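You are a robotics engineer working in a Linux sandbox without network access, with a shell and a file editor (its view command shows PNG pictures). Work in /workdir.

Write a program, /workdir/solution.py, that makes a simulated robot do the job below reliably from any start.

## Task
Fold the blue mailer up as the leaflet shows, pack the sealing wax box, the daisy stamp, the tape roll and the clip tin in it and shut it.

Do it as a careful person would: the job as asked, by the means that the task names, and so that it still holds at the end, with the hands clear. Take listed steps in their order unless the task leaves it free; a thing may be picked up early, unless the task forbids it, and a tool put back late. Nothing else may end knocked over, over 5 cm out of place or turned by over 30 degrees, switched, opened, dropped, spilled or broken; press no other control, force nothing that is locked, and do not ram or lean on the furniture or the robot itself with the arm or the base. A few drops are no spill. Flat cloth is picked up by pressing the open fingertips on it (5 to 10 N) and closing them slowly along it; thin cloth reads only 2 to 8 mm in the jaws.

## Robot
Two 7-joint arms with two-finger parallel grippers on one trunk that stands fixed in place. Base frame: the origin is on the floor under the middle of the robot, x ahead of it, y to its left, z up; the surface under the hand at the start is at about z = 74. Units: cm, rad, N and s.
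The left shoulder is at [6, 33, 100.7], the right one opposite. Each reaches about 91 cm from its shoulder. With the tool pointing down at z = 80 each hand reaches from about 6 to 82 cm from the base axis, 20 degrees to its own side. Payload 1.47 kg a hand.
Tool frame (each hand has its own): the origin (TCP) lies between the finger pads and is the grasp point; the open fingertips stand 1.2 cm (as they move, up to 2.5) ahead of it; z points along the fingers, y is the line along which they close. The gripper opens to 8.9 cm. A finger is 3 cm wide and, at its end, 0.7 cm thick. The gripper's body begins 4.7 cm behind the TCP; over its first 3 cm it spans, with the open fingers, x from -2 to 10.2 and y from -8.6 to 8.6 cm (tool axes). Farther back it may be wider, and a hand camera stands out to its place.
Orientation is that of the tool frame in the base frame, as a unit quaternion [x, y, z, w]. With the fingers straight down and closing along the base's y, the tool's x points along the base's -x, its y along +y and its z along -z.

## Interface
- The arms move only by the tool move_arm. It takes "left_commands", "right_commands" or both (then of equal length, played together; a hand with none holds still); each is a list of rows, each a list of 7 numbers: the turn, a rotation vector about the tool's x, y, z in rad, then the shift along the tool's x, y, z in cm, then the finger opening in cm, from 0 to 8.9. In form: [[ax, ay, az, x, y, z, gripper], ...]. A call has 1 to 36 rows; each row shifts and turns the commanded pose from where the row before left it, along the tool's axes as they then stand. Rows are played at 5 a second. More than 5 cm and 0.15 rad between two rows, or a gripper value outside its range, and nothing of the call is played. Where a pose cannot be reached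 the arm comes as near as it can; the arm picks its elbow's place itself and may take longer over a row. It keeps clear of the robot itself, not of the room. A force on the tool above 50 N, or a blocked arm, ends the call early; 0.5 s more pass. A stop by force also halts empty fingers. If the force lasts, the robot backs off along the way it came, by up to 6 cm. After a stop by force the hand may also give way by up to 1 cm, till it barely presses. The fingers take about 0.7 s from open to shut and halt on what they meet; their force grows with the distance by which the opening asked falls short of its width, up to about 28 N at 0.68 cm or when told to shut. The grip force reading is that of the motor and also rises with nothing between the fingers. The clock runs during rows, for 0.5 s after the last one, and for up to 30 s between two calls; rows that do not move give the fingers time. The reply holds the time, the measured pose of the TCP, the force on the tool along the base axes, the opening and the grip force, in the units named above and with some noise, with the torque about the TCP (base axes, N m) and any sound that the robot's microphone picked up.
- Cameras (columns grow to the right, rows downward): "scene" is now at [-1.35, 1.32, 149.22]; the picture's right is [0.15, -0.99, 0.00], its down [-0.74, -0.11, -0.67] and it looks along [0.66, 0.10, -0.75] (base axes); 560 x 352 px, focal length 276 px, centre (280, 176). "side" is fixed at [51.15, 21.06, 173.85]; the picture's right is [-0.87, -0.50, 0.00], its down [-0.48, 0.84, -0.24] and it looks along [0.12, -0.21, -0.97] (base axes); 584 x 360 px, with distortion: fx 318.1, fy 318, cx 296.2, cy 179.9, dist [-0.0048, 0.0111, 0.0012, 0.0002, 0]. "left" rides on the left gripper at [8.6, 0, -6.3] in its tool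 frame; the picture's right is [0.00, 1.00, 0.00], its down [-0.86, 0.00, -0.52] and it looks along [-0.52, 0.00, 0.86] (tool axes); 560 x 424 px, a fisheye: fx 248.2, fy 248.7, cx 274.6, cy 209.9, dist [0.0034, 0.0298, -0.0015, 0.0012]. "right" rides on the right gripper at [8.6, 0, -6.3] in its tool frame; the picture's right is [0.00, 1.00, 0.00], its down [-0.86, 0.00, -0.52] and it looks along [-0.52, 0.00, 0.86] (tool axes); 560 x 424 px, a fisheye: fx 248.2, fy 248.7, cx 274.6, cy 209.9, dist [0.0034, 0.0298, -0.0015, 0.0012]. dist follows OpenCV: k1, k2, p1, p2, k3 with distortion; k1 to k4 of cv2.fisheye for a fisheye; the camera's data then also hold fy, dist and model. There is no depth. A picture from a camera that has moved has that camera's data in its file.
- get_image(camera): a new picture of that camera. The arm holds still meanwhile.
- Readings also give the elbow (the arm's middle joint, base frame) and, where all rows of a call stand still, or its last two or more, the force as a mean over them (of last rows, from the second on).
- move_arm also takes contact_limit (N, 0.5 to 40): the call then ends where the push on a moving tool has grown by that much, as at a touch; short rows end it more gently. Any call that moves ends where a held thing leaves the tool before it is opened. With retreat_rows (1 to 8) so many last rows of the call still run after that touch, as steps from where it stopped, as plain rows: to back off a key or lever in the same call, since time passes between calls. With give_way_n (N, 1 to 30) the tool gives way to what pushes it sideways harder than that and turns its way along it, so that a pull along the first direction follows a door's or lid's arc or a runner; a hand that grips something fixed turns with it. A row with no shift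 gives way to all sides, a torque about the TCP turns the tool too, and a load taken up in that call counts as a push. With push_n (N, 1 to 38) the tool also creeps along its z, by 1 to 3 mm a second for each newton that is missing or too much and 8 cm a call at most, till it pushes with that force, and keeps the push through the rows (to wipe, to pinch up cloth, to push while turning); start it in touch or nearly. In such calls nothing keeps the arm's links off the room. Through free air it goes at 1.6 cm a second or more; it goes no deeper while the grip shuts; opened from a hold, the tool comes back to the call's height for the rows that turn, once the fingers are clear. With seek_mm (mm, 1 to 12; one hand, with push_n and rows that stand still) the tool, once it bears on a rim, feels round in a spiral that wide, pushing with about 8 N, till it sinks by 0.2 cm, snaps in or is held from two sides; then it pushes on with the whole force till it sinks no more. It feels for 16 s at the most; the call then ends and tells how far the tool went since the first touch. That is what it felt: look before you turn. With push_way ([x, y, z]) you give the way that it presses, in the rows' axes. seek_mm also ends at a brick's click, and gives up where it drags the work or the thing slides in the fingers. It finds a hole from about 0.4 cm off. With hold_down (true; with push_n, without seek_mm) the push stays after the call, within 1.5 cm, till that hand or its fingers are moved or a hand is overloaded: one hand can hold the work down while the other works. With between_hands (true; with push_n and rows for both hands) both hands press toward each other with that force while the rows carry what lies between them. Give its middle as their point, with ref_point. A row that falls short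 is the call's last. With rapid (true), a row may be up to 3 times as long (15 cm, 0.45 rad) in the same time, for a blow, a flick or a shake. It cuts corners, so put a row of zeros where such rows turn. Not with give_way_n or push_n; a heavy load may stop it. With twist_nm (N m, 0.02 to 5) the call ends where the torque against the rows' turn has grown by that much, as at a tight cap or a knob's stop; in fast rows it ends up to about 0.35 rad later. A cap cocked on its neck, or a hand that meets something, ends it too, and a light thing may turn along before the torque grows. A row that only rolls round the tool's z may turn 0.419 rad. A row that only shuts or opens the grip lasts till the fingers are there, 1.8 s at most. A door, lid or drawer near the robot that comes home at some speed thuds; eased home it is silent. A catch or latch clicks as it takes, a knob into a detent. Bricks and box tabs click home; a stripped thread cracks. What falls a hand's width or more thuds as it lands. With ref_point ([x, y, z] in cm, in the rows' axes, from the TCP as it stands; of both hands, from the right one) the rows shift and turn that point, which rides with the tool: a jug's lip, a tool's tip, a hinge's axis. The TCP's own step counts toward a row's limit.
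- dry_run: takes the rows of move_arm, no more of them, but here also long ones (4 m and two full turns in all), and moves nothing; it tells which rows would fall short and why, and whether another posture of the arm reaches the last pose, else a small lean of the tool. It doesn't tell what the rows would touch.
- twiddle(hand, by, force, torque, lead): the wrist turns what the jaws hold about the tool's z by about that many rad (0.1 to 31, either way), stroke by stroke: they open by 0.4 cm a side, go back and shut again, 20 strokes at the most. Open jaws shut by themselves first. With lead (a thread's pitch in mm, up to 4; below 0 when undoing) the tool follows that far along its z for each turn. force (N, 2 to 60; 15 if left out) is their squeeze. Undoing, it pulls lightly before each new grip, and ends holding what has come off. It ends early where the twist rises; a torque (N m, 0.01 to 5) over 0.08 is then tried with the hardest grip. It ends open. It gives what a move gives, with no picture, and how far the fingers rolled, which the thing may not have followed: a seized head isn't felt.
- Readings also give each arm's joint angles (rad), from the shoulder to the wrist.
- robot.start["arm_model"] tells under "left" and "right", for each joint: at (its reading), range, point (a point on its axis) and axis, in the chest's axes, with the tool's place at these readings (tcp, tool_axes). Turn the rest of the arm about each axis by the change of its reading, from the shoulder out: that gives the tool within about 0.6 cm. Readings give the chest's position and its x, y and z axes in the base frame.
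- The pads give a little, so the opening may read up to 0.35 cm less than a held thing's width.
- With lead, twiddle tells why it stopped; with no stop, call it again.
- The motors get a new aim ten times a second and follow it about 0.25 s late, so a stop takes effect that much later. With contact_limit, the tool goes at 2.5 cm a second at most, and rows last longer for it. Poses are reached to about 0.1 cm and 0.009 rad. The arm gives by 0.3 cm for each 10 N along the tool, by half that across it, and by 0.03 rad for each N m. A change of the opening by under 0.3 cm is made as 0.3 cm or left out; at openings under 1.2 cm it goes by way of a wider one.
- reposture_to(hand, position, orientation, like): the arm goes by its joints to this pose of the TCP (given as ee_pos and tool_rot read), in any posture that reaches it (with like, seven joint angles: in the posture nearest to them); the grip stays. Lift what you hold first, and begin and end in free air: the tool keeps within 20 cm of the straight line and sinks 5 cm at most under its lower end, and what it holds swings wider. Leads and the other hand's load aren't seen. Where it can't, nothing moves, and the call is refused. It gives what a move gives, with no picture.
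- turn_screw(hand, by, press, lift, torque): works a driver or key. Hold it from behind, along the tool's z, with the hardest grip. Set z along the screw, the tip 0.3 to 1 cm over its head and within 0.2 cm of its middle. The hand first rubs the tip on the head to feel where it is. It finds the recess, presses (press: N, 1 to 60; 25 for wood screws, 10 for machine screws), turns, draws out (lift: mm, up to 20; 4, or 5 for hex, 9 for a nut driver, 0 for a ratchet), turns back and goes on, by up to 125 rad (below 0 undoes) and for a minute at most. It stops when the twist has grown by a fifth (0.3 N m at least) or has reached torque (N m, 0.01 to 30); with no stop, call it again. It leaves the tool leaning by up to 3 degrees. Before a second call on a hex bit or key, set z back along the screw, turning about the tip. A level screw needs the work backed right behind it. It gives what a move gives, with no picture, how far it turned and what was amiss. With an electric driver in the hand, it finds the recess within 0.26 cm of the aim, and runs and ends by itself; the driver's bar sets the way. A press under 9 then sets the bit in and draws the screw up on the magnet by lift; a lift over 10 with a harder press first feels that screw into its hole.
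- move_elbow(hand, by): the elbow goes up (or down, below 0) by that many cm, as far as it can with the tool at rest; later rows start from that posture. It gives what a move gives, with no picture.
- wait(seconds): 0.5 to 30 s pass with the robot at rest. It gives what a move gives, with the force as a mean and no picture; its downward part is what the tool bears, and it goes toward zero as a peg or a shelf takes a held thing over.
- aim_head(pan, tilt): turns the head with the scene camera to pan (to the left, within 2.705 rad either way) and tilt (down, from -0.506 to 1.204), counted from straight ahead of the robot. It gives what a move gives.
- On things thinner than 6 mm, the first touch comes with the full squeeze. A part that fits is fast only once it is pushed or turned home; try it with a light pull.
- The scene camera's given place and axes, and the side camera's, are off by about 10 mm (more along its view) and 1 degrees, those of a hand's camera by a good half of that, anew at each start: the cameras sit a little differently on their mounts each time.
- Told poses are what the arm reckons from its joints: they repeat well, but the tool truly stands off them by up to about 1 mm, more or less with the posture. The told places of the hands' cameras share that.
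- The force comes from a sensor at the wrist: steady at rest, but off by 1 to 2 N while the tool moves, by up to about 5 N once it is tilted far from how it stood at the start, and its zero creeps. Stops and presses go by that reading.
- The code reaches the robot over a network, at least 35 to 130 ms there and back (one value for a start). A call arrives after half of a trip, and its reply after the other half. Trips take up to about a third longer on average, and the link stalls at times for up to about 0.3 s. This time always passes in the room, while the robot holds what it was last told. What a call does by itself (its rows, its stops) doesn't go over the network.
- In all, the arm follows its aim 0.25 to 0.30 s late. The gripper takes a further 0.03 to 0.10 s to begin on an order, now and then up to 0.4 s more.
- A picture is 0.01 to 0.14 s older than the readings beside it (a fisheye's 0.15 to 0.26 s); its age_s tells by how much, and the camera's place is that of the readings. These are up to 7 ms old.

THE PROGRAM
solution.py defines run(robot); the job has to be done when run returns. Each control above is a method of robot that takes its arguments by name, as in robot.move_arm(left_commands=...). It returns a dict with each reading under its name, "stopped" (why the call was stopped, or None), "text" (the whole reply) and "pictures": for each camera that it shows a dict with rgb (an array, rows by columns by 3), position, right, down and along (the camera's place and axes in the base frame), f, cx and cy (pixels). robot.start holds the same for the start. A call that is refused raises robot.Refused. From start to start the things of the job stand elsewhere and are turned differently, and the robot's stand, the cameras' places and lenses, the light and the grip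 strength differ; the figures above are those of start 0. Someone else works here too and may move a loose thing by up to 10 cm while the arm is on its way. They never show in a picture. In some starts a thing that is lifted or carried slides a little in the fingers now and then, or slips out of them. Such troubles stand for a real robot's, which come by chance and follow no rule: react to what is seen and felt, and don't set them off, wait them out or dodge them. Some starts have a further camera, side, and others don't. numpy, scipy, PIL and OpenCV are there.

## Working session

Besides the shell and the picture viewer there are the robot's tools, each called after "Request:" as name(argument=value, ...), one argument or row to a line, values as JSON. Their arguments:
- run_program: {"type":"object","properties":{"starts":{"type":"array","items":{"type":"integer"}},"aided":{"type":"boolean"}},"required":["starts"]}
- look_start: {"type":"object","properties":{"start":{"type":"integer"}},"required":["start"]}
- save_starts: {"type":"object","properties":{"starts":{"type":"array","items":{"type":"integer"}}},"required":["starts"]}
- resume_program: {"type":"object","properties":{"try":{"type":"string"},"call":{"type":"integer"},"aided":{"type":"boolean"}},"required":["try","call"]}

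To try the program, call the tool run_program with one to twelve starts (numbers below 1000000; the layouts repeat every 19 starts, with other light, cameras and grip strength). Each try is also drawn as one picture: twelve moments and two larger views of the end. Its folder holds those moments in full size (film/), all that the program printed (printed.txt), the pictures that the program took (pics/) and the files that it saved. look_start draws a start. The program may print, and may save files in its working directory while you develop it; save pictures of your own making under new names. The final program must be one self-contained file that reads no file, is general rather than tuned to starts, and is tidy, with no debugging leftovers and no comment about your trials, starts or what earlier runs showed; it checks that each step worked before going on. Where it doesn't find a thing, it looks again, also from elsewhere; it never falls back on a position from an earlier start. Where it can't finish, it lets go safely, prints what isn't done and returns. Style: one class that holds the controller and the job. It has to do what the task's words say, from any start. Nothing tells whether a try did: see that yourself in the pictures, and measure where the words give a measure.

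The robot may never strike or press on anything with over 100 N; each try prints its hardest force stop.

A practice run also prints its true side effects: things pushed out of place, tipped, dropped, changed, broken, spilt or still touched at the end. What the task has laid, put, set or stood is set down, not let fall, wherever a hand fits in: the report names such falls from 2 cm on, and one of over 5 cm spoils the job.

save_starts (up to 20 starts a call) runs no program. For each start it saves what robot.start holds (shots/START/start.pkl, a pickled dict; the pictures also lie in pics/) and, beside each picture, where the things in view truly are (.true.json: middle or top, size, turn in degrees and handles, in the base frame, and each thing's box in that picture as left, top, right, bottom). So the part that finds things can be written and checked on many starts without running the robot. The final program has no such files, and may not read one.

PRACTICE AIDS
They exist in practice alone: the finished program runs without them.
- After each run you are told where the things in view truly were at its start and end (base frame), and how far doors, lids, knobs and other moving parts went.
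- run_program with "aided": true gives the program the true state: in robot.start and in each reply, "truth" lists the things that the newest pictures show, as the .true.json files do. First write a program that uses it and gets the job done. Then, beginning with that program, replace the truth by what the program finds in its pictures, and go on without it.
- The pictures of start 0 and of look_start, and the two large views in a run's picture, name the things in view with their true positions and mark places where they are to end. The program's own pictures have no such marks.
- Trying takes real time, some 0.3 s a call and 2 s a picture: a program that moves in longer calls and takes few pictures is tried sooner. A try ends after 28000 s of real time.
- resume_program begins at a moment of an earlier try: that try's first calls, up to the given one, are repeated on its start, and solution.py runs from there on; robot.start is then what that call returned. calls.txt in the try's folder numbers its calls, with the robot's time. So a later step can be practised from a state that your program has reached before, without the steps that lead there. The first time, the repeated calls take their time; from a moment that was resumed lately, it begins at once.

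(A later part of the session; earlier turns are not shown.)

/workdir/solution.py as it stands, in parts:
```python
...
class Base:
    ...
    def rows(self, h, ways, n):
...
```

```bash
cd /workdir && cat > lib1.py <<'E'
import numpy as np, cv2, time, pickle
from scipy.spatial.transform import Rotation as Rot
np.set_printoptions(precision=2, suppress=True, linewidth=200)
L, R = 'left', 'right'
LOG = open('log.txt', 'w')
def log(*a):
    print(*a, file=LOG, flush=True)
rad, deg = np.radians, np.degrees
sin = lambda a: np.sin(rad(a)); cos = lambda a: np.cos(rad(a))
Rx=lambda a: Rot.from_euler('x',a,degrees=True).as_matrix()
Ry=lambda a: Rot.from_euler('y',a,degrees=True).as_matrix()
Rz=lambda a: Rot.from_euler('z',a,degrees=True).as_matrix()
D = np.diag([1., -1., -1.])
def unit(v):
    v = np.asarray(v, float); return v / np.linalg.norm(v)
def tipz(g):
    return 1.2 - 4.204 + np.sqrt(5.5 ** 2 - (3.5465 - (8.89 - g) / 2) ** 2)
def lean(az, tilt, yaw=None):
    """tool points `tilt` from straight down toward azimuth az; yaw = heading of its x before leaning"""
    return Rz(az) @ Ry(-tilt) @ Rz((az if yaw is None else yaw) - az) @ D
YAW = {L: -225, R: -145}
def split(h, M):
    z = M[:, 2]; tilt = deg(np.arccos(np.clip(-z[2], -1, 1))); az = deg(np.arctan2(z[1], z[0]))
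    x = (lean(az, tilt, 0) @ D).T @ M[:, 0]
    yaw = (deg(np.arctan2(x[1], x[0])) - YAW[h]) % 360 + YAW[h]
    return np.array([tilt * cos(az), tilt * sin(az), yaw])
def join(s):
    return lean(deg(np.arctan2(s[1], s[0])), np.hypot(s[0], s[1]), s[2])

class Base:
    def __init__(self, robot):
        self.robot = robot; self.last = robot.start
        self.pose = {}; self.gap = {}; self.n = 0
        self.z = 74.0; self.T = {}
        for h in (L, R):
            self.sync(h); self.gap[h] = min(8.9, robot.start[h + '_finger_gap'])
        self.keep(robot.start)

    def keep(self, r):
        for t in r.get('truth', []) or []: self.T[t['name']] = t

    def sync(self, h):
        self.pose[h] = (np.array(self.last[h + '_ee_pos'], float), Rot.from_quat(self.last[h + '_tool_rot']).as_matrix())

    def call(self, name, **kw):
        self.n += 1
        r = getattr(self.robot, name)(**kw)
        if 'left_ee_pos' in r: self.last = r
        self.keep(r)
        return r

    def pic(self, cam):
        return self.call('get_image', camera=cam)

    def go(self, left=None, right=None, step=4.0, turn=0.14, **kw):
        W = {h: ([w] if isinstance(w, tuple) else list(w)) for h, w in ((L, left), (R, right)) if w is not None}
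        m = max(len(w) for w in W.values())
        for h in W: W[h] += [W[h][-1]] * (m - len(W[h]))
        cur = {h: self.pose[h] for h in W}; rows = {h: [] for h in W}
        for i in range(m):
            seg = {h: (cur[h][0], split(h, cur[h][1]), np.asarray(W[h][i][0], float), split(h, W[h][i][1])) for h in W}
            k = max(max(1, int(np.ceil(max(np.linalg.norm(q - p) / step, rad(np.linalg.norm(t - s)) / turn) - 1e-6))) for p, s, q, t in seg.values())
            for h, (p, s, q, t) in seg.items():
                for j in range(1, k + 1):
                    P, M = p + (q - p) * j / k, join(s + (t - s) * j / k)
                    p0, M0 = cur[h]
                    rows[h].append([float(v) for v in (*Rot.from_matrix(M0.T @ M).as_rotvec(), *(M0.T @ (P - p0)), W[h][i][2])])
                    cur[h] = (P, M)
        n = len(next(iter(rows.values())))
        for a in range(0, n, 36):
            r = self.call('move_arm', **{h + '_commands': rows[h][a:a + 36] for h in W}, **kw)
            if r['stopped'] or 'short' in r['text']: break
        extra = [l for l in r['text'].split('\n') if not l.startswith(('clock', 'left_', 'right_', 'chest', 'head pan', 'hardest', 'stops so', 'truth')) and 'joints allow' not in l]
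        if extra: log(f'#{self.n} !!', ' / '.join(extra)[:420])
        for h in W:
            self.gap[h] = W[h][-1][2]
            want = cur[h]; self.sync(h); got = self.pose[h]
            d = np.linalg.norm(want[0] - got[0]); a = Rot.from_matrix(want[1].T @ got[1]).magnitude()
            f = np.linalg.norm(r[h + '_wrist_force'])
            if r['stopped'] or 'short' in r['text'] or 'push_n' in kw or 'give_way_n' in kw or (f < 3 and (d > 0.45 or a > 0.04)):
                log(f'#{self.n} resync {h} {d:.2f} {a:.3f}', r[h + '_joint angles'])
            else:
                self.pose[h] = want
        return r

    def one(self, h, path, **kw):
        return self.go(**{h: path}, **kw)

    def setpose(self, xy, th):
        self.o = np.array([xy[0], xy[1], self.z]); self.th = th; self.B = Rz(th)

    def locate(self, cam='scene'):
        if cam: self.pic(cam)
        m = self.T['blue mailer']
        self.setpose(m['centre'], (m['yaw'] + 90 + 90) % 360 - 90)
        log(f'#{self.n} locate', self.o, self.th, 'tilt', m['tilt'], 'clock', self.last['clock'])

    def W(self, p, M, g, at=(0, 0, 0)):
        M = self.B @ M
        return (self.o + self.B @ np.asarray(p, float) - M @ (np.asarray(at, float) + [0, 0, tipz(g)]), M, g)

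    def here(self, h, d=(0, 0, 0), g=None):
        return (self.pose[h][0] + d, self.pose[h][1], self.gap[h] if g is None else g)

    def tip(self, h, at=(0, 0, 0)):
        M = Rot.from_quat(self.last[h + '_tool_rot']).as_matrix()
        p = np.array(self.last[h + '_ee_pos']) + M @ (np.asarray(at, float) + [0, 0, tipz(self.last[h + '_finger_gap'])])
        return self.B.T @ (p - self.o)

    def say(self, tag='', hands=(L, R), at=(0, 0, 0), joints=False):
        r = self.last
        s = ' '.join(f"{h[0].upper()} {self.tip(h, at)} F{self.B.T @ np.array(r[h + '_wrist_force'])}" + (f" g{r[h + '_finger_gap']} J{np.array(r[h + '_joint angles'])}" if joints else '') for h in hands)
        ang = ', '.join(f"{t['name'][12:]} {t['now']:.0f}" for t in r.get('truth', []) if 'now' in t and abs(t['now']) > 0.9)
        m = [t for t in r.get('truth', []) if t['name'] == 'blue mailer']
        ms = f"{self.B.T @ (np.array(m[0]['centre']) - self.o)} y{(m[0]['yaw'] + 90 - self.th + 180) % 360 - 180:.0f} t{m[0]['tilt']}" if m else ''
        log(f"#{self.n} {tag}: {s} | {ms} {ang} {r['stopped'] or ''}")

    def feel_edge(self):
        M = lean(0, 0, 150); 
        x0 = self.o[0] - 19
        self.go(right=[([x0, -12, 90], M, 0)])
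        M = lean(0, 0, 180)
        self.go(right=[([x0, -12, self.z - 1 + tipz(0)], M, 0)])
        r = self.go(right=[([x0 + 16, -12, self.z - 1 + tipz(0)], M, 0)], step=0.5, contact_limit=4)
        self.edge = r['right_ee_pos'][0] + 1.5
        log('edge', self.edge, r['right_wrist_force'], r['stopped'])
        self.go(right=[self.here(R, (-2, 0, 0)), self.here(R, (-2, -8, 18))])

    def slide(self, poses, at=(-1.5, -3)):
        """left hand presses on the base and takes it through poses (x, y, angle)"""
        M = lean(0, 0, 180); g = 8.9
        self.go(left=[self.W([*at, 20], M, g), self.W([*at, 0.8], M, g)])
        self.go(left=[self.W([*at, 0.0], M, g)] * 3, step=0.4)
        self.say('pressed', (L,), joints=True)
        path = []; a = np.array([*self.o[:2], self.th])
        for b in np.array(poses, float):
            k = int(np.ceil(max(np.linalg.norm((b - a)[:2]) / 1.5, abs(b - a)[2] / 5)))
            for j in range(1, k + 1):
                c = a + (b - a) * j / k; self.setpose(c[:2], c[2]); path.append(self.W([*at, -0.1], M, g))
            a = b
        self.go(left=path); self.say('slid', (L,), joints=True)
        self.go(left=[self.W([*at, 2], M, g), self.W([*at, 22], M, g)])
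E
cat > exp.py <<'E'

def run(robot):
    b = Base(robot); b.locate(None)
    b.feel_edge()
    b.slide([(b.o[0] - 2, b.o[1] + 2, b.th + 15), (b.edge + 5.3, 19, 90)])
    b.locate('left')
    b.slide([(b.edge + 6, 24, 40), (b.edge + 8, 24, 0)])
    b.locate('left')
    H = lean(80, 40); ah = (-1.5, 0, 0)
    b.go(left=b.W([-14, 3, 8], lean(0, 30), 0), right=b.W([1, -17.5, 10], H, 6, ah))
    b.go(right=b.W([1, -17.5, 1.0], H, 6, ah))
    b.go(right=[b.W([1, -17.5, -0.9], H, 6, ah)] * 2, step=0.5); b.say('hold', at=ah, joints=True)
    b.pic('left')
    at = (1.5, 0, 0); v0 = -2.5
    def P(a, r=4.4, t=None):
        if t is None: t = max(0, min(35, 175 - a))
        o = 0.12
        return b.W([-5.6 - r * cos(a) - o * sin(a), v0, 0.1 + r * sin(a) - o * cos(a)], lean(0, t), 0, at)
    M = lean(0, 35)
    b.go(left=[b.W([-13, v0, -1.8], M, 0, at), b.W([-10, v0, -1.6], M, 0, at)]); b.say('under', (L,), at, True)
    b.go(left=[P(a) for a in range(0, 91, 10)]); b.say('90', (L,), at)
    b.go(left=[P(a) for a in range(100, 151, 10)] + [P(150)]); b.say('150', (L,), at)
    b.go(left=[P(a) for a in range(150, 59, -15)] + [P(55)]); b.say('back', (L,), at)
    b.go(left=[P(a) for a in range(75, 166, 10)] + [P(165)]); b.say('165', (L,), at)
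    b.go(left=[P(a) for a in range(165, 59, -15)] + [P(60)]); b.say('back', (L,), at)
    b.go(left=[P(a) for a in range(75, 176, 10)] + [P(178)] * 2); b.say('178', (L,), at)
    b.go(left=[P(a) for a in range(165, 59, -15)] + [P(60)]); b.say('back', (L,), at)
    M = lean(0, 0)
    b.go(left=[P(a) for a in range(75, 176, 10)] + [P(178, 3.3)] + [b.W([-2.4, v0, 0.0], M, 0, at)] * 10); b.say('hard', (L,), at)
    b.go(left=[P(a) for a in range(165, 59, -15)] + [P(60)]); b.say('back', (L,), at)
    b.call('wait', seconds=15); b.say('later', (L,), at)
    at = (-1.5, 0, 0)
    b.go(left=[b.W([-10, v0, 8], M, 0, at), b.W([-3, v0, 8], M, 0, at), b.W([-3, v0, 4.5], M, 0, at)])
    def Q(a, r=4.5): return b.W([-5.6 - r * cos(a), v0, 0.2 + r * sin(a)], M, 0, at)
    for a in (55, 3, -40):
        b.go(left=[Q(x) for x in np.arange(110, a - 1, -10)] + [Q(a)] * 2); b.say(f'rev {a}', (L,), at)
        b.go(left=[Q(x) for x in np.arange(a, 121, 15)] + [Q(120)] * 2); b.say(f'back', (L,), at)
E
cat lib1.py exp.py > solution.py
```

```text
(no output)
```

Request:
run_program(
  starts=[0],
  aided=true,
)

```text
start 0: the program ran to its end; ended at 102 s after 36 calls; force stops 2, the hardest at 70 N; side effects: mailer right inner is still touched; picture: runs/012_start0/film.png
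truly, at the start (base frame, cm): blue mailer middle [58.6, 23.9, 74.1], turned -88.0 degrees; sealing wax box middle [76.2, -18.1, 75.4], turned -88.0 degrees; blue mailer inside top [59.0, 23.9, 74.2], turned -88.0 degrees; daisy stamp middle [67.2, -8.5, 75.5], turned 179.0 degrees; tape roll middle [75.1, -7.7, 75.4], turned -174.0 degrees; clip tin middle [68.3, -19.5, 75.4], turned -159.0 degrees; blue mailer front wall middle [50.1, 23.5, 74.1], turned to 0.0 degrees (shut 90.0, open 0.0); blue mailer right front ear middle [50.8, 12.2, 74.1], turned to -0.0 degrees (shut 90.0, open 0.0); blue mailer left front ear middle [49.8, 34.8, 74.1], turned to -0.0 degrees (shut 90.0, open 0.0); blue mailer right outer wall middle [59.1, 11.9, 74.1], turned to -0.0 degrees (shut 90.0, open 0.0); blue mailer left outer wall middle [58.0, 35.8, 74.1], turned to -0.0 degrees (shut 90.0, open 0.0); blue mailer right wall top middle [59.2, 8.8, 74.1], turned to 0.0 degrees (shut 90.0, open 0.0); blue mailer back wall middle [67.0, 24.2, 74.1], turned to -0.0 degrees (shut 90.0, open 0.0); blue mailer left wall top middle [57.9, 38.9, 74.1], turned to 0.0 degrees (shut 90.0, open 0.0); gift tray middle [71.8, -14.1, 74.6], turned -174.0 degrees; blue mailer right inner wall middle [59.3, 5.8, 74.1], turned to 0.0 degrees (shut 90.0, open 0.0)
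truly, at the end (base frame, cm): blue mailer middle [66.4, 21.0, 74.1], turned -103.0 degrees; sealing wax box middle [76.2, -18.1, 75.4], turned -88.0 degrees; blue mailer inside top [66.8, 20.9, 74.2], turned -103.0 degrees; daisy stamp middle [67.2, -8.5, 75.5], turned 179.0 degrees; tape roll middle [75.1, -7.7, 75.4], turned -174.0 degrees; clip tin middle [68.3, -19.5, 75.4], turned -159.0 degrees; blue mailer right wall top middle [63.0, 6.4, 74.1], turned to -0.0 degrees (shut 90.0, open 0.0); blue mailer right inner wall middle [62.3, 3.4, 74.1], turned to 0.0 degrees (shut 90.0, open 0.0); blue mailer right outer wall middle [63.7, 9.4, 74.1], turned to -0.0 degrees (shut 90.0, open 0.0); blue mailer right front ear middle [55.7, 11.9, 74.1], turned to 0.8 degrees (shut 90.0, open 0.0); blue mailer front wall middle [58.2, 22.9, 74.1], turned to 0.2 degrees (shut 90.0, open 0.0); blue mailer right back ear middle [71.9, 8.2, 74.2], turned to 0.9 degrees (shut 90.0, open 0.0); blue mailer back wall middle [74.6, 19.1, 74.2], turned to 2.0 degrees (shut 90.0, open 0.0); blue mailer right lid wing middle [80.5, 7.1, 74.7], turned to 0.2 degrees (shut 90.0, open 0.0); blue mailer left front ear middle [60.8, 33.9, 74.1], turned to 0.0 degrees (shut 90.0, open 0.0); gift tray middle [71.8, -14.1, 74.6], turned -174.0 degrees
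truly, parts that move: blue mailer front wall turns from 90 (shut) to 0 (open) degrees: 0 at the start, 0 to 7 on the way, 0.2 at the end; blue mailer right front ear turns from 90 (shut) to 0 (open) degrees: -0 at the start, -0 to 0.8 on the way, 0.8 at the end; blue mailer left front ear turns from 90 (shut) to 0 (open) degrees: -0 at the start, -0 to -0 on the way, 0 at the end; blue mailer right outer wall turns from 90 (shut) to 0 (open) degrees: -0 at the start, -0.5 to 4.7 on the way, -0 at the end; blue mailer left outer wall turns from 90 (shut) to 0 (open) degrees: -0 at the start, -0 to 0.4 on the way, 0.4 at the end; blue mailer right wall top turns from 90 (shut) to 0 (open) degrees: 0 at the start, -0.2 to 12 on the way, -0 at the end; blue mailer back wall turns from 90 (shut) to 0 (open) degrees: -0 at the start, -1.3 to 2.1 on the way, 2 at the end; blue mailer left wall top turns from 90 (shut) to 0 (open) degrees: 0 at the start, 0 to 0 on the way, 0 at the end
```

```bash
cd /workdir && cut -c1-330 runs/012_start0/log.txt
```

```text
#0 locate [58.6 23.9 74. ] 2.0 tilt 0 clock 0.0
#3 !! stopped in row 16 (right hand): the force on the tool changed by as much as was asked; the commanded pose now lies on the row's line, as far along as the tool got
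#3 resync right 9.11 0.003 [-0.503, 0.62, 0.969, 2.238, -0.827, 0.705, -2.08]
edge 47.99 [-0.6, -0.1, 0.4] stopped in row 16 (right hand): the force on the tool changed by as much as was asked; the commanded pose now lies on the row's line, as far along as the tool got
#6 pressed: L [-1.53 -2.98  0.25] F[-0.69  0.42  4.3 ] g8.93 J[ 2.54 -0.78 -2.23  1.96 -0.85  0.84 -2.32] | [-0.  -0.1  0.1] y0 t0  
#7 slid: L [-1.43 -3.02  0.19] F[ 1.2 -0.3  6.5] g8.96 J[ 2.73 -0.69 -2.38  1.97 -0.69  0.76 -0.81] | [ 3.   -4.31  0.1 ] y-79 t0  
#9 locate [57.5 22.  74. ] 11.0 tilt 0 clock 18.8
#11 pressed: L [-1.53 -2.95  0.21] F[-0.47  0.7   4.1 ] g8.87 J[ 2.55 -0.81 -2.19  1.96 -0.89  0.86 -2.1 ] | [ 0.1  -0.02  0.1 ] y0 t0  
#12 slid: L [-1.42 -2.99  0.23] F[ 0.  -0.4  6. ] g8.93 J[ 2.43 -0.79 -2.14  2.06 -0.93  0.84 -2.28] | [ 0.61 -1.3   0.1 ] y12 t0  
#14 locate [56.6 22.7 74. ] 12.0 tilt 0 clock 29.2
#17 hold: L [-15.33   3.     7.21] F[ 0.27 -0.16  0.4 ] g0.0 J[ 0.67 -0.28 -0.41  2.82 -1.32  0.35  1.68] R [  1.14 -17.48   0.16] F[-3.72 -4.02 12.9 ] g6.11 J[-0.19  1.08  0.84  1.61 -0.07  0.47 -1.31] | [0.02 0.1  0.1 ] y0 t0  
#19 under: L [-10.1   -2.48  -1.64] F[-0.49  0.1   0.2 ] g0.0 J[ 0.75  0.32 -0.32  2.49 -2.05  0.3   2.68] | [0.02 0.1  0.1 ] y0 t0  
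#20 !! stopped in row 9 (right hand): the held thing left the tool; the commanded pose is now the measured one
#20 resync left 1.58 0.005 [0.733, 0.154, -0.389, 2.517, -1.735, 0.26, 2.244]
#20 90: L [-7.27 -2.44  4.18] F[-0.34  0.79  0.1 ] | [ 2.9  -1.74  7.  ] y-8 t29 right inner wall 12, right wall top 12, front wall 7, right outer wall 5, back wall -1 stopped in row 9 (right hand): the held thing left the tool; the commanded pose is now the measured one
#21 150: L [-1.85 -2.54  2.42] F[-0.5   0.52 -0.3 ] | [ 8.93 -4.66  5.4 ] y-26 t22 right wall top 10, right inner wall 9, right outer wall 3, front wall 6, right back ear 1, back wall -1 
#22 back: L [-8.22 -2.47  3.65] F[ 0.23 -0.36  0.2 ] | [ 9.33 -3.72  0.2 ] y-25 t0 right back ear 1, back wall 2 
#23 165: L [-1.35 -2.49  1.34] F[-0.12 -0.08  0.1 ] | [ 9.33 -3.72  0.2 ] y-25 t0 right back ear 1, back wall 2 
#24 back: L [-7.93 -2.56  3.88] F[ 0.37 -0.18  0.3 ] | [ 9.33 -3.72  0.2 ] y-25 t0 right back ear 1, back wall 2 
#25 178: L [-1.26 -2.54  0.35] F[ 0.06 -0.22  0.2 ] | [ 9.33 -3.72  0.2 ] y-25 t0 right back ear 1, back wall 2 
#26 back: L [-7.96 -2.53  3.84] F[ 0.23 -0.36  0.4 ] | [ 9.33 -3.72  0.2 ] y-25 t0 right back ear 1, back wall 2 
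#27 hard: L [-2.4  -2.51  0.18] F[-0.85  0.79  4.5 ] | [ 9.33 -3.72  0.1 ] y-25 t0 right back ear 1, back wall 2 
#28 back: L [-7.97 -2.53  3.81] F[ 0.08 -0.12  0.7 ] | [ 9.33 -3.72  0.1 ] y-25 t0 right back ear 1, back wall 2 
#29 later: L [-7.94 -2.53  3.81] F[ 0.08 -0.12  0.7 ] | [ 9.33 -3.72  0.1 ] y-25 t0 back wall 2 
#31 rev 55: L [-8.27 -2.5   3.87] F[0.  0.  0.2] | [ 9.33 -3.72  0.1 ] y-25 t0 back wall 2 
#32 back: L [-3.38 -2.54  4.04] F[ 0.21 -0.45  0.5 ] | [ 9.33 -3.72  0.1 ] y-25 t0 back wall 2 
#33 rev 3: L [-10.09  -2.51   0.39] F[ 0.17 -0.14  0.4 ] | [ 9.33 -3.72  0.1 ] y-25 t0 back wall 2 
#34 back: L [-3.38 -2.54  4.11] F[-0.04 -0.2   0.2 ] | [ 9.33 -3.72  0.1 ] y-25 t0 back wall 2 
#35 !! stopped in row 16 (left hand): the force on the tool passed its limit at 58 N (the readings are from after the stop); the commanded pose is now the measured one
#35 resync left 2.83 0.004 [0.808, 0.351, -0.464, 2.302, 0.298, 0.546, 0.323]
#35 rev -40: L [-9.98 -2.48 -0.02] F[-2.2   1.18  4.6 ] | [ 9.23 -3.7   0.1 ] y-25 t0 back wall 2 stopped in row 16 (left hand): the force on the tool passed its limit at 58 N (the readings are from after the stop); the commanded pose is now the measured one
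#36 !! stopped in row 2 (left hand): the force on the tool passed its limit at 70 N (the readings are from after the stop); the commanded pose is now the measured one
#36 resync left 7.58 0.006 [0.799, 0.354, -0.461, 2.295, 0.3, 0.55, 0.319]
#36 back: L [-9.72 -2.49 -0.02] F[-2.36  1.42  5.7 ] | [ 9.23 -3.7   0.1 ] y-25 t0 back wall 2 stopped in row 2 (left hand): the force on the tool passed its limit at 70 N (the readings are from after the stop); the commanded pose is now the measured one
```

View /workdir/runs/012_start0/film.png

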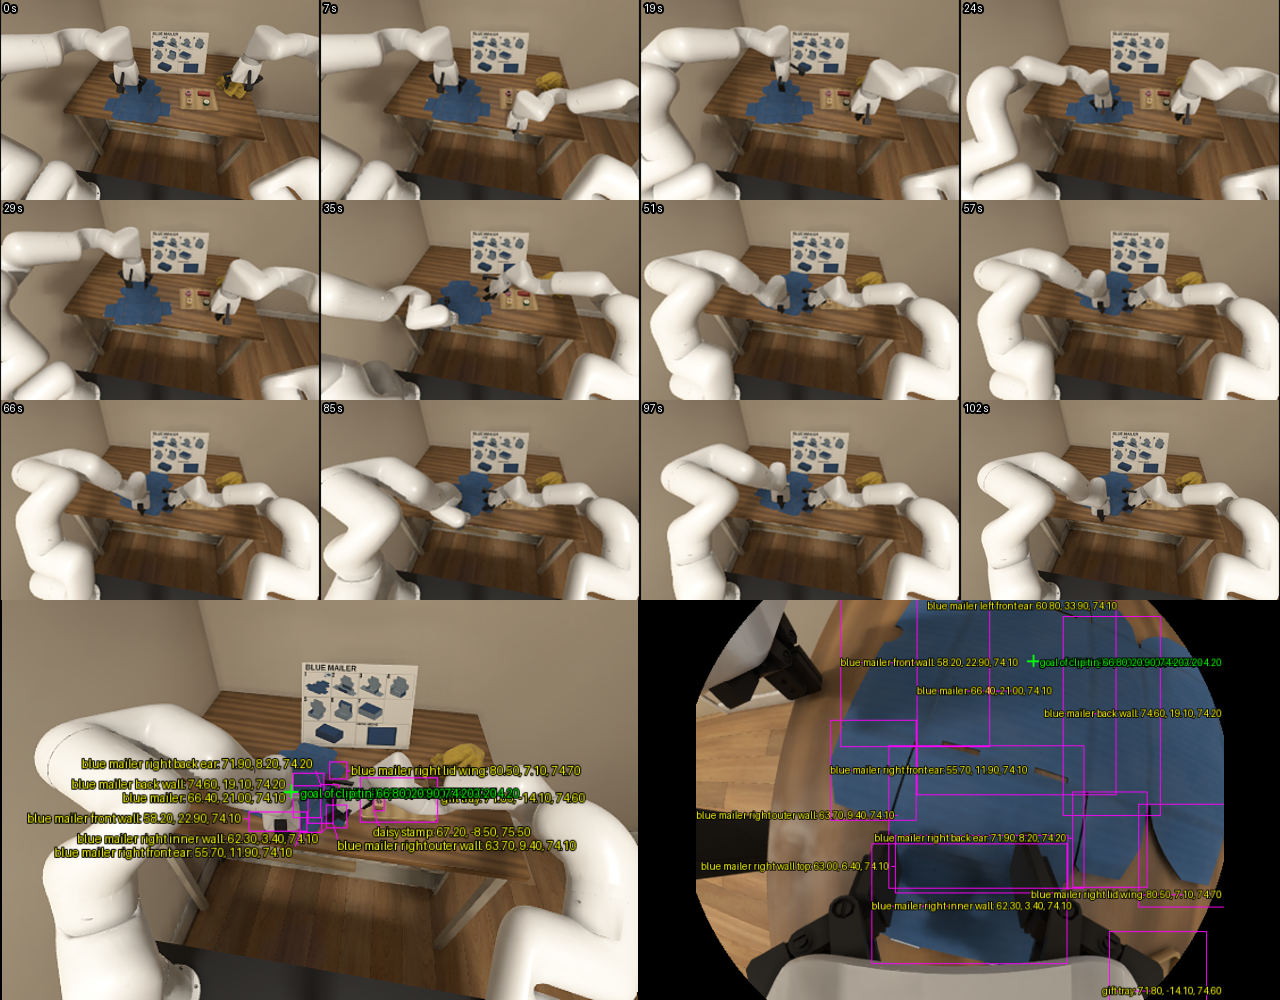

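```bash
cd /workdir
cat > exp.py <<'E'

def run(robot):
    b = Base(robot); b.locate(None)
    sg = 1
    def test(name, M, g, dz, at=(0,0,0), d=(4,0)):
        nonlocal sg
        b.locate(None)
        d = np.array(d) * sg; sg = -sg
        b.go(left=[b.W([0,0,3], M, g, at), b.W([0,0,0.6], M, g, at)])
        b.go(left=[b.W([0,0,0.2-dz], M, g, at)] * 2, step=0.4); b.say(name + ' pressed', (L,), at)
        b.go(left=[b.W([*d,0.2-dz], M, g, at)], step=0.5); b.say(name + f' moved {d}', (L,), at)
        b.go(left=[b.W([*d,3], M, g, at)])
    V = lean(0,0,180)
    test('open 5', V, 8.9, 0.25)
    test('open 15', V, 8.9, 0.6)
    test('open y', V, 8.9, 0.4, d=(0,4))
    test('closed', V, 0, 0.4, d=(0,4))
    test('closed x', V, 0, 0.4)
    test('corner', lean(0,25,180), 6, 0.6, (-1.5,0,0))
    test('corner y', lean(0,25,180), 6, 0.6, (-1.5,0,0), d=(0,4))
    test('side', lean(-90,20,180), 0, 0.6, (0,0,0), d=(0,4))
E
cat lib1.py exp.py > solution.py
```

```text
(no output)
```

Request:
run_program(
  starts=[0,7],
  aided=true,
)

```text
start 0: the program ran to its end; ended at 47 s after 32 calls; force stops 0; side effects: none; picture: runs/013_start0/film.png
truly, at the start (base frame, cm): blue mailer middle [58.6, 23.9, 74.1], turned -88.0 degrees; sealing wax box middle [76.2, -18.1, 75.4], turned -88.0 degrees; blue mailer inside top [59.0, 23.9, 74.2], turned -88.0 degrees; daisy stamp middle [67.2, -8.5, 75.5], turned 179.0 degrees; tape roll middle [75.1, -7.7, 75.4], turned -174.0 degrees; clip tin middle [68.3, -19.5, 75.4], turned -159.0 degrees; blue mailer front wall middle [50.1, 23.5, 74.1], turned to 0.0 degrees (shut 90.0, open 0.0); blue mailer right front ear middle [50.8, 12.2, 74.1], turned to -0.0 degrees (shut 90.0, open 0.0); blue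 mailer left front ear middle [49.8, 34.8, 74.1], turned to -0.0 degrees (shut 90.0, open 0.0); blue mailer right outer wall middle [59.1, 11.9, 74.1], turned to -0.0 degrees (shut 90.0, open 0.0); blue mailer left outer wall middle [58.0, 35.8, 74.1], turned to -0.0 degrees (shut 90.0, open 0.0); blue mailer right wall top middle [59.2, 8.8, 74.1], turned to 0.0 degrees (shut 90.0, open 0.0); blue mailer back wall middle [67.0, 24.2, 74.1], turned to -0.0 degrees (shut 90.0, open 0.0); blue mailer left wall top middle [57.9, 38.9, 74.1], turned to 0.0 degrees (shut 90.0, open 0.0); gift tray middle [71.8, -14.1, 74.6], turned -174.0 degrees; blue mailer right inner wall middle [59.3, 5.8, 74.1], turned to 0.0 degrees (shut 90.0, open 0.0)
truly, at the end (base frame, cm): blue mailer middle [58.9, 22.8, 74.1], turned -87.0 degrees; sealing wax box middle [76.2, -18.1, 75.4], turned -88.0 degrees; blue mailer inside top [59.3, 22.8, 74.2], turned -87.0 degrees; daisy stamp middle [67.2, -8.5, 75.5], turned 179.0 degrees; tape roll middle [75.1, -7.7, 75.4], turned -174.0 degrees; clip tin middle [68.3, -19.5, 75.4], turned -159.0 degrees; blue mailer front wall middle [50.5, 22.3, 74.1], turned to 0.1 degrees (shut 90.0, open 0.0); blue mailer back wall middle [67.3, 23.2, 74.1], turned to -0.0 degrees (shut 90.0, open 0.0); blue mailer left outer wall middle [58.3, 34.7, 74.1], turned to 0.0 degrees (shut 90.0, open 0.0); blue mailer right outer wall middle [59.5, 10.8, 74.1], turned to 0.0 degrees (shut 90.0, open 0.0); blue mailer left front ear middle [50.0, 33.6, 74.1], turned to 0.1 degrees (shut 90.0, open 0.0); blue mailer right front ear middle [51.2, 11.0, 74.1], turned to 0.0 degrees (shut 90.0, open 0.0); blue mailer left back ear middle [66.6, 34.5, 74.1],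 turned to 0.0 degrees (shut 90.0, open 0.0); blue mailer right back ear middle [67.8, 11.9, 74.1], turned to 0.1 degrees (shut 90.0, open 0.0); blue mailer left wall top middle [58.1, 37.8, 74.1], turned to 0.0 degrees (shut 90.0, open 0.0); blue mailer right wall top middle [59.7, 7.8, 74.1], turned to 0.0 degrees (shut 90.0, open 0.0)
truly, parts that move: blue mailer front wall turns from 90 (shut) to 0 (open) degrees: 0 at the start, 0 to 0.1 on the way, 0.1 at the end; blue mailer right front ear turns from 90 (shut) to 0 (open) degrees: -0 at the start, -0 to -0 on the way, 0 at the end; blue mailer left front ear turns from 90 (shut) to 0 (open) degrees: -0 at the start, -0 to 0.1 on the way, 0.1 at the end; blue mailer right outer wall turns from 90 (shut) to 0 (open) degrees: -0 at the start, -0 to 0.3 on the way, 0 at the end; blue mailer left outer wall turns from 90 (shut) to 0 (open) degrees: -0 at the start, -0 to 0.1 on the way, 0 at the end; blue mailer right wall top turns from 90 (shut) to 0 (open) degrees: 0 at the start, 0 to 0 on the way, 0 at the end; blue mailer back wall turns from 90 (shut) to 0 (open) degrees: -0 at the start, -0 to -0 on the way, -0 at the end; blue mailer left wall top turns from 90 (shut) to 0 (open) degrees: 0 at the start, 0 to 0 on the way, 0 at the end

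start 7: the program ran to its end; ended at 49 s after 32 calls; force stops 0; side effects: none; picture: runs/013_start7/film.png
truly, at the start (base frame, cm): blue mailer middle [60.6, 13.0, 74.1], turned -75.0 degrees; sealing wax box middle [69.7, -21.1, 75.4], turned 11.0 degrees; blue mailer inside top [61.0, 13.1, 74.2], turned -75.0 degrees; daisy stamp middle [61.7, -31.6, 75.5], turned -82.0 degrees; tape roll middle [59.6, -23.9, 75.4], turned -75.0 degrees; clip tin middle [72.3, -28.7, 75.4], turned -60.0 degrees; gift tray middle [66.4, -26.2, 74.6], turned -75.0 degrees; blue mailer front wall middle [52.5, 10.8, 74.1], turned to 0.0 degrees (shut 90.0, open 0.0); blue mailer left front ear middle [49.7, 21.7, 74.1], turned to -0.0 degrees (shut 90.0, open 0.0); blue mailer right front ear middle [55.5, -0.1, 74.1], turned to -0.0 degrees (shut 90.0, open 0.0); blue mailer left outer wall middle [57.5, 24.5, 74.1], turned to -0.0 degrees (shut 90.0, open 0.0); blue mailer left wall top middle [56.7, 27.5, 74.1], turned to 0.0 degrees (shut 90.0, open 0.0); blue mailer right inner wall middle [65.3, -4.5, 74.1], turned to 0.0 degrees (shut 90.0, open 0.0); blue mailer left inner wall middle [55.9, 30.4, 74.1], turned to 0.0 degrees (shut 90.0, open 0.0); blue mailer right wall top middle [64.5, -1.5, 74.1], turned to 0.0 degrees (shut 90.0, open 0.0); blue mailer right outer wall middle [63.7, 1.4, 74.1], turned to -0.0 degrees (shut 90.0, open 0.0)
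truly, at the end (base frame, cm): blue mailer middle [61.0, 11.6, 74.1], turned -75.0 degrees; sealing wax box middle [69.7, -21.1, 75.4], turned 11.0 degrees; blue mailer inside top [61.4, 11.7, 74.2], turned -75.0 degrees; daisy stamp middle [61.7, -31.6, 75.5], turned -82.0 degrees; tape roll middle [59.6, -23.9, 75.4], turned -75.0 degrees; clip tin middle [72.3, -28.7, 75.4], turned -60.0 degrees; blue mailer front wall middle [52.9, 9.4, 74.1], turned to 0.1 degrees (shut 90.0, open 0.0); blue mailer back wall middle [69.2, 13.8, 74.1], turned to -0.0 degrees (shut 90.0, open 0.0); blue mailer left outer wall middle [57.9, 23.1, 74.1], turned to 0.0 degrees (shut 90.0, open 0.0); blue mailer right outer wall middle [64.1, 0.0, 74.1], turned to 0.0 degrees (shut 90.0, open 0.0); blue mailer left front ear middle [50.1, 20.3, 74.1], turned to 0.0 degrees (shut 90.0, open 0.0); blue mailer right front ear middle [56.0, -1.5, 74.1], turned to 0.0 degrees (shut 90.0, open 0.0); blue mailer left back ear middle [66.1, 24.6, 74.1], turned to 0.0 degrees (shut 90.0, open 0.0); blue mailer right back ear middle [72.0, 2.8, 74.1], turned to 0.0 degrees (shut 90.0, open 0.0); blue mailer left wall top middle [57.1, 26.1, 74.1], turned to -0.0 degrees (shut 90.0, open 0.0); blue mailer right wall top middle [64.9, -2.9, 74.1], turned to 0.0 degrees (shut 90.0, open 0.0)
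truly, parts that move: blue mailer front wall turns from 90 (shut) to 0 (open) degrees: 0 at the start, 0 to 0.1 on the way, 0.1 at the end; blue mailer left front ear turns from 90 (shut) to 0 (open) degrees: -0 at the start, -0 to -0 on the way, 0 at the end; blue mailer right front ear turns from 90 (shut) to 0 (open) degrees: -0 at the start, -0 to -0 on the way, 0 at the end; blue mailer left outer wall turns from 90 (shut) to 0 (open) degrees: -0 at the start, -0 to 0.1 on the way, 0 at the end; blue mailer left wall top turns from 90 (shut) to 0 (open) degrees: 0 at the start, 0 to 0 on the way, -0 at the end; blue mailer right inner wall turns from 90 (shut) to 0 (open) degrees: 0 at the start, 0 to 0 on the way, 0 at the end; blue mailer left inner wall turns from 90 (shut) to 0 (open) degrees: 0 at the start, 0 to 0 on the way, -0 at the end; blue mailer right wall top turns from 90 (shut) to 0 (open) degrees: 0 at the start, 0 to 0 on the way, 0 at the end
```

```bash
cd /workdir && cut -c1-200 runs/013_start*/log.txt | grep -v locate
```

```text
#2 open 5 pressed: L [-0.01  0.    0.24] F[-1.28  0.55  6.1 ] | [-0.  -0.1  0.1] y0 t0  
#3 open 5 moved [4 0]: L [3.95 0.01 0.23] F[-2.    0.07  5.8 ] | [ 3.4  -0.02  0.1 ] y1 t0  
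#6 open 15 pressed: L [ 0.05 -0.02  0.18] F[-3.42  1.58 10.1 ] | [ 0.2  -0.01  0.1 ] y0 t0  
#7 open 15 moved [-4  0]: L [-3.64 -0.05  0.2 ] F[ 3.91 -0.    7.9 ] | [-3.31 -0.13  0.1 ] y0 t0  
#10 open y pressed: L [-0.01  0.    0.21] F[-2.54  1.13  8.7 ] | [ 0.1  -0.01  0.1 ] y0 t0  
#11 open y moved [0 4]: L [0.06 3.82 0.24] F[ 0.76 -2.64  5.6 ] | [0.17 3.2  0.1 ] y-1 t0  
#14 closed pressed: L [0.01 0.05 0.2 ] F[-2.37  0.98  7.7 ] | [ 0.1 -0.   0.1] y0 t0  
#15 closed moved [ 0 -4]: L [ 0.13 -3.74  0.22] F[0.69 2.48 6.  ] | [ 0.3  -3.01  0.1 ] y1 t0  
#18 closed x pressed: L [-0.02  0.06  0.21] F[-2.44  1.13  7.8 ] | [-0.01 -0.1   0.1 ] y0 t0  
#19 closed x moved [4 0]: L [ 3.96 -0.07  0.19] F[-2.43 -0.47  6.9 ] | [ 3.   -0.16  0.1 ] y0 t0  
#22 corner pressed: L [ 0.01 -0.09  1.38] F[-11.11   3.89  35.7 ] | [ 0.1  -0.01  0.1 ] y0 t0  
#23 corner moved [-4  0]: L [-2.91 -0.03  1.39] F[10.35  0.76 26.7 ] | [-2.71 -0.16  0.1 ] y0 t0  
#24 !! stopped in row 1 (left hand): the held thing left the tool; the commanded pose is now the measured one
#24 resync left 0.08 0.004 [2.482, -0.463, -2.365, 2.302, -1.464, 0.339, -1.719]
#26 corner y pressed: L [ 0.15 -0.12  1.37] F[-9.21  3.89 37.3 ] | [ 0.1  -0.01  0.1 ] y0 t0  
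#27 corner y moved [0 4]: L [0.31 2.56 1.34] F[ -2.01 -11.51  29.5 ] | [0.29 1.69 0.1 ] y-1 t0  
#28 !! stopped in row 1 (left hand): the held thing left the tool; the commanded pose is now the measured one
#28 resync left 0.07 0.005 [2.419, -0.447, -2.412, 2.316, -1.466, 0.265, -1.794]
#30 side pressed: L [ 0.05 -0.07  0.24] F[-4.94  1.67 13.1 ] | [ 0.1 -0.   0.1] y0 t0  
#31 side moved [ 0 -4]: L [ 0.37 -3.69  0.27] F[ 0.08  5.1  12.6 ] | [ 0.48 -3.32  0.1 ] y1 t0  
#2 open 5 pressed: L [0.04 0.   0.22] F[-0.98  0.57  3.3 ] | [0.  0.  0.1] y0 t0  
#3 open 5 moved [4 0]: L [ 4.04 -0.01  0.21] F[-2.38  0.02  4.9 ] | [ 3.39 -0.08  0.1 ] y0 t0  
#6 open 15 pressed: L [ 0.12 -0.05  0.22] F[-3.08  1.65  8.7 ] | [ 0.1  -0.03  0.1 ] y0 t0  
#7 open 15 moved [-4  0]: L [-3.58 -0.03  0.25] F[2.22 0.54 6.9 ] | [-3.35 -0.14  0.1 ] y0 t0  
#10 open y pressed: L [ 0.03 -0.01  0.23] F[-1.17  1.04  6.2 ] | [0.  0.  0.1] y0 t0  
#11 open y moved [0 4]: L [0.14 3.85 0.22] F[-1.77 -1.18  6.  ] | [0.1  3.08 0.1 ] y-1 t0  
#14 closed pressed: L [ 0.08 -0.04  0.23] F[-1.94  1.31  5.9 ] | [0.  0.  0.1] y0 t0  
#15 closed moved [ 0 -4]: L [ 0.18 -3.84  0.23] F[0.07 2.76 6.3 ] | [ 0.17 -3.03  0.1 ] y1 t0  
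#18 closed x pressed: L [ 0.1  -0.02  0.18] F[-1.96  1.56  6.6 ] | [ 0.1  -0.03  0.1 ] y0 t0  
#19 closed x moved [4 0]: L [ 4.02 -0.    0.22] F[-4.82  1.71 12.3 ] | [ 2.98 -0.07  0.1 ] y0 t0  
#22 corner pressed: L [ 0.15 -0.07  1.43] F[-9.64  4.97 29.  ] | [ 0.17 -0.15  0.1 ] y0 t0  
#23 corner moved [-4  0]: L [-2.85 -0.13  1.41] F[ 9.1   0.36 21.5 ] | [-2.8  -0.39  0.1 ] y0 t0  
#24 !! stopped in row 1 (left hand): the held thing left the tool; the commanded pose is now the measured one
#24 resync left 0.04 0.001 [1.192, 0.592, -0.723, 2.185, 0.237, 0.204, -2.489]
#26 corner y pressed: L [ 0.14 -0.07  1.38] F[-10.09   6.02  31.7 ] | [ 0.1  -0.03  0.1 ] y0 t0  
#27 corner y moved [0 4]: L [0.3  2.63 1.33] F[-2.21 -9.03 22.8 ] | [0.25 1.69 0.1 ] y0 t0  
#28 !! stopped in row 1 (left hand): the held thing left the tool; the commanded pose is now the measured one
#28 resync left 0.13 0.005 [1.122, 0.531, -0.707, 2.272, 0.185, 0.141, -2.515]
#30 side pressed: L [ 0.11 -0.11  0.29] F[-3.11  2.42 11.4 ] | [ 0.19 -0.05  0.1 ] y0 t0  
#31 side moved [ 0 -4]: L [ 0.37 -3.82  0.29] F[-0.9   5.07 12.1 ] | [ 0.49 -3.42  0.1 ] y1 t0  
```

```bash
cd /workdir
cat >> lib1.py <<'E'

    def drag(self, d, at=(0, 0)):
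        """left hand presses on the base and shifts it by d (base axes)"""
        M = lean(0, 0, 180); g = 8.9
        self.go(left=[self.W([*at, 12], M, g), self.W([*at, 0.7], M, g)])
        self.go(left=[self.W([*at, -0.15], M, g)] * 2, step=0.4)
        self.go(left=[self.here(L, (*(np.array(d) * 1.12), 0))], step=0.7)
        self.go(left=[self.here(L, (0, 0, 2)), self.here(L, (0, 0, 14))])
E
cat > exp.py <<'E'

def run(robot):
    b = Base(robot); b.locate(None)
    b.feel_edge()
    v0 = 3.5
    hook = b.o + b.B @ [-11.25, v0, 0]
    b.drag([b.edge - 4.5 - hook[0], 0])
    b.locate('left')
    H = lean(90, 35, 0)
    b.go(left=b.W([-14, v0, 8], lean(0, 35), 0), right=b.W([3.5, -5.5, 10], H, 0))
    b.go(right=b.W([3.5, -5.5, 1.0], H, 0))
    b.go(right=[b.W([3.5, -5.5, -0.7], H, 0)] * 2, step=0.5); b.say('hold', joints=True)
    b.pic('left')
    at = (1.5, 0, 0)
    def P(a, r=4.4, t=None):
        if t is None: t = max(0, min(35, 175 - a))
        o = 0.12
        return b.W([-5.6 - r * cos(a) - o * sin(a), v0, 0.1 + r * sin(a) - o * cos(a)], lean(0, t), 0, at)
    M = lean(0, 35)
    b.go(left=[b.W([-13, v0, -1.8], M, 0, at), b.W([-10, v0, -1.6], M, 0, at)]); b.say('under', (L,), at, True)
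    b.go(left=[P(a) for a in range(0, 91, 10)]); b.say('90', (L,), at)
    b.go(left=[P(a) for a in range(100, 151, 10)] + [P(150)]); b.say('150', (L,), at)
    b.go(left=[P(a) for a in range(150, 59, -15)] + [P(55)]); b.say('back', (L,), at)
    b.go(left=[P(a) for a in range(75, 166, 10)] + [P(165)]); b.say('165', (L,), at)
    b.go(left=[P(a) for a in range(165, 59, -15)] + [P(60)]); b.say('back', (L,), at)
    b.go(left=[P(a) for a in range(75, 176, 10)] + [P(178)] * 2); b.say('178', (L,), at)
    b.go(left=[P(a) for a in range(165, 59, -15)] + [P(60)]); b.say('back', (L,), at)
    M = lean(0, 0)
    b.go(left=[P(a) for a in range(75, 176, 10)] + [P(178, 3.3)] + [b.W([-2.4, v0, 0.0], M, 0, at)] * 10); b.say('hard', (L,), at)
    b.go(left=[P(a) for a in range(165, 59, -15)] + [P(60)]); b.say('back', (L,), at)
    b.call('wait', seconds=15); b.say('later', (L,), at)
    at = (-1.5, 0, 0)
    b.go(left=[b.W([-10, v0, 8], M, 0, at), b.W([-3, v0, 8], M, 0, at), b.W([-3, v0, 4.5], M, 0, at)])
    def Q(a, r=4.5): return b.W([-5.6 - r * cos(a), v0, 0.2 + r * sin(a)], M, 0, at)
    for a in (55, 3):
        b.go(left=[Q(x) for x in np.arange(110, a - 1, -10)] + [Q(a)] * 2); b.say(f'rev {a}', (L,), at)
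        b.go(left=[Q(x) for x in np.arange(a, 121, 15)] + [Q(120)] * 2); b.say(f'back', (L,), at)
E
cat lib1.py exp.py > solution.py
```

```text
(no output)
```

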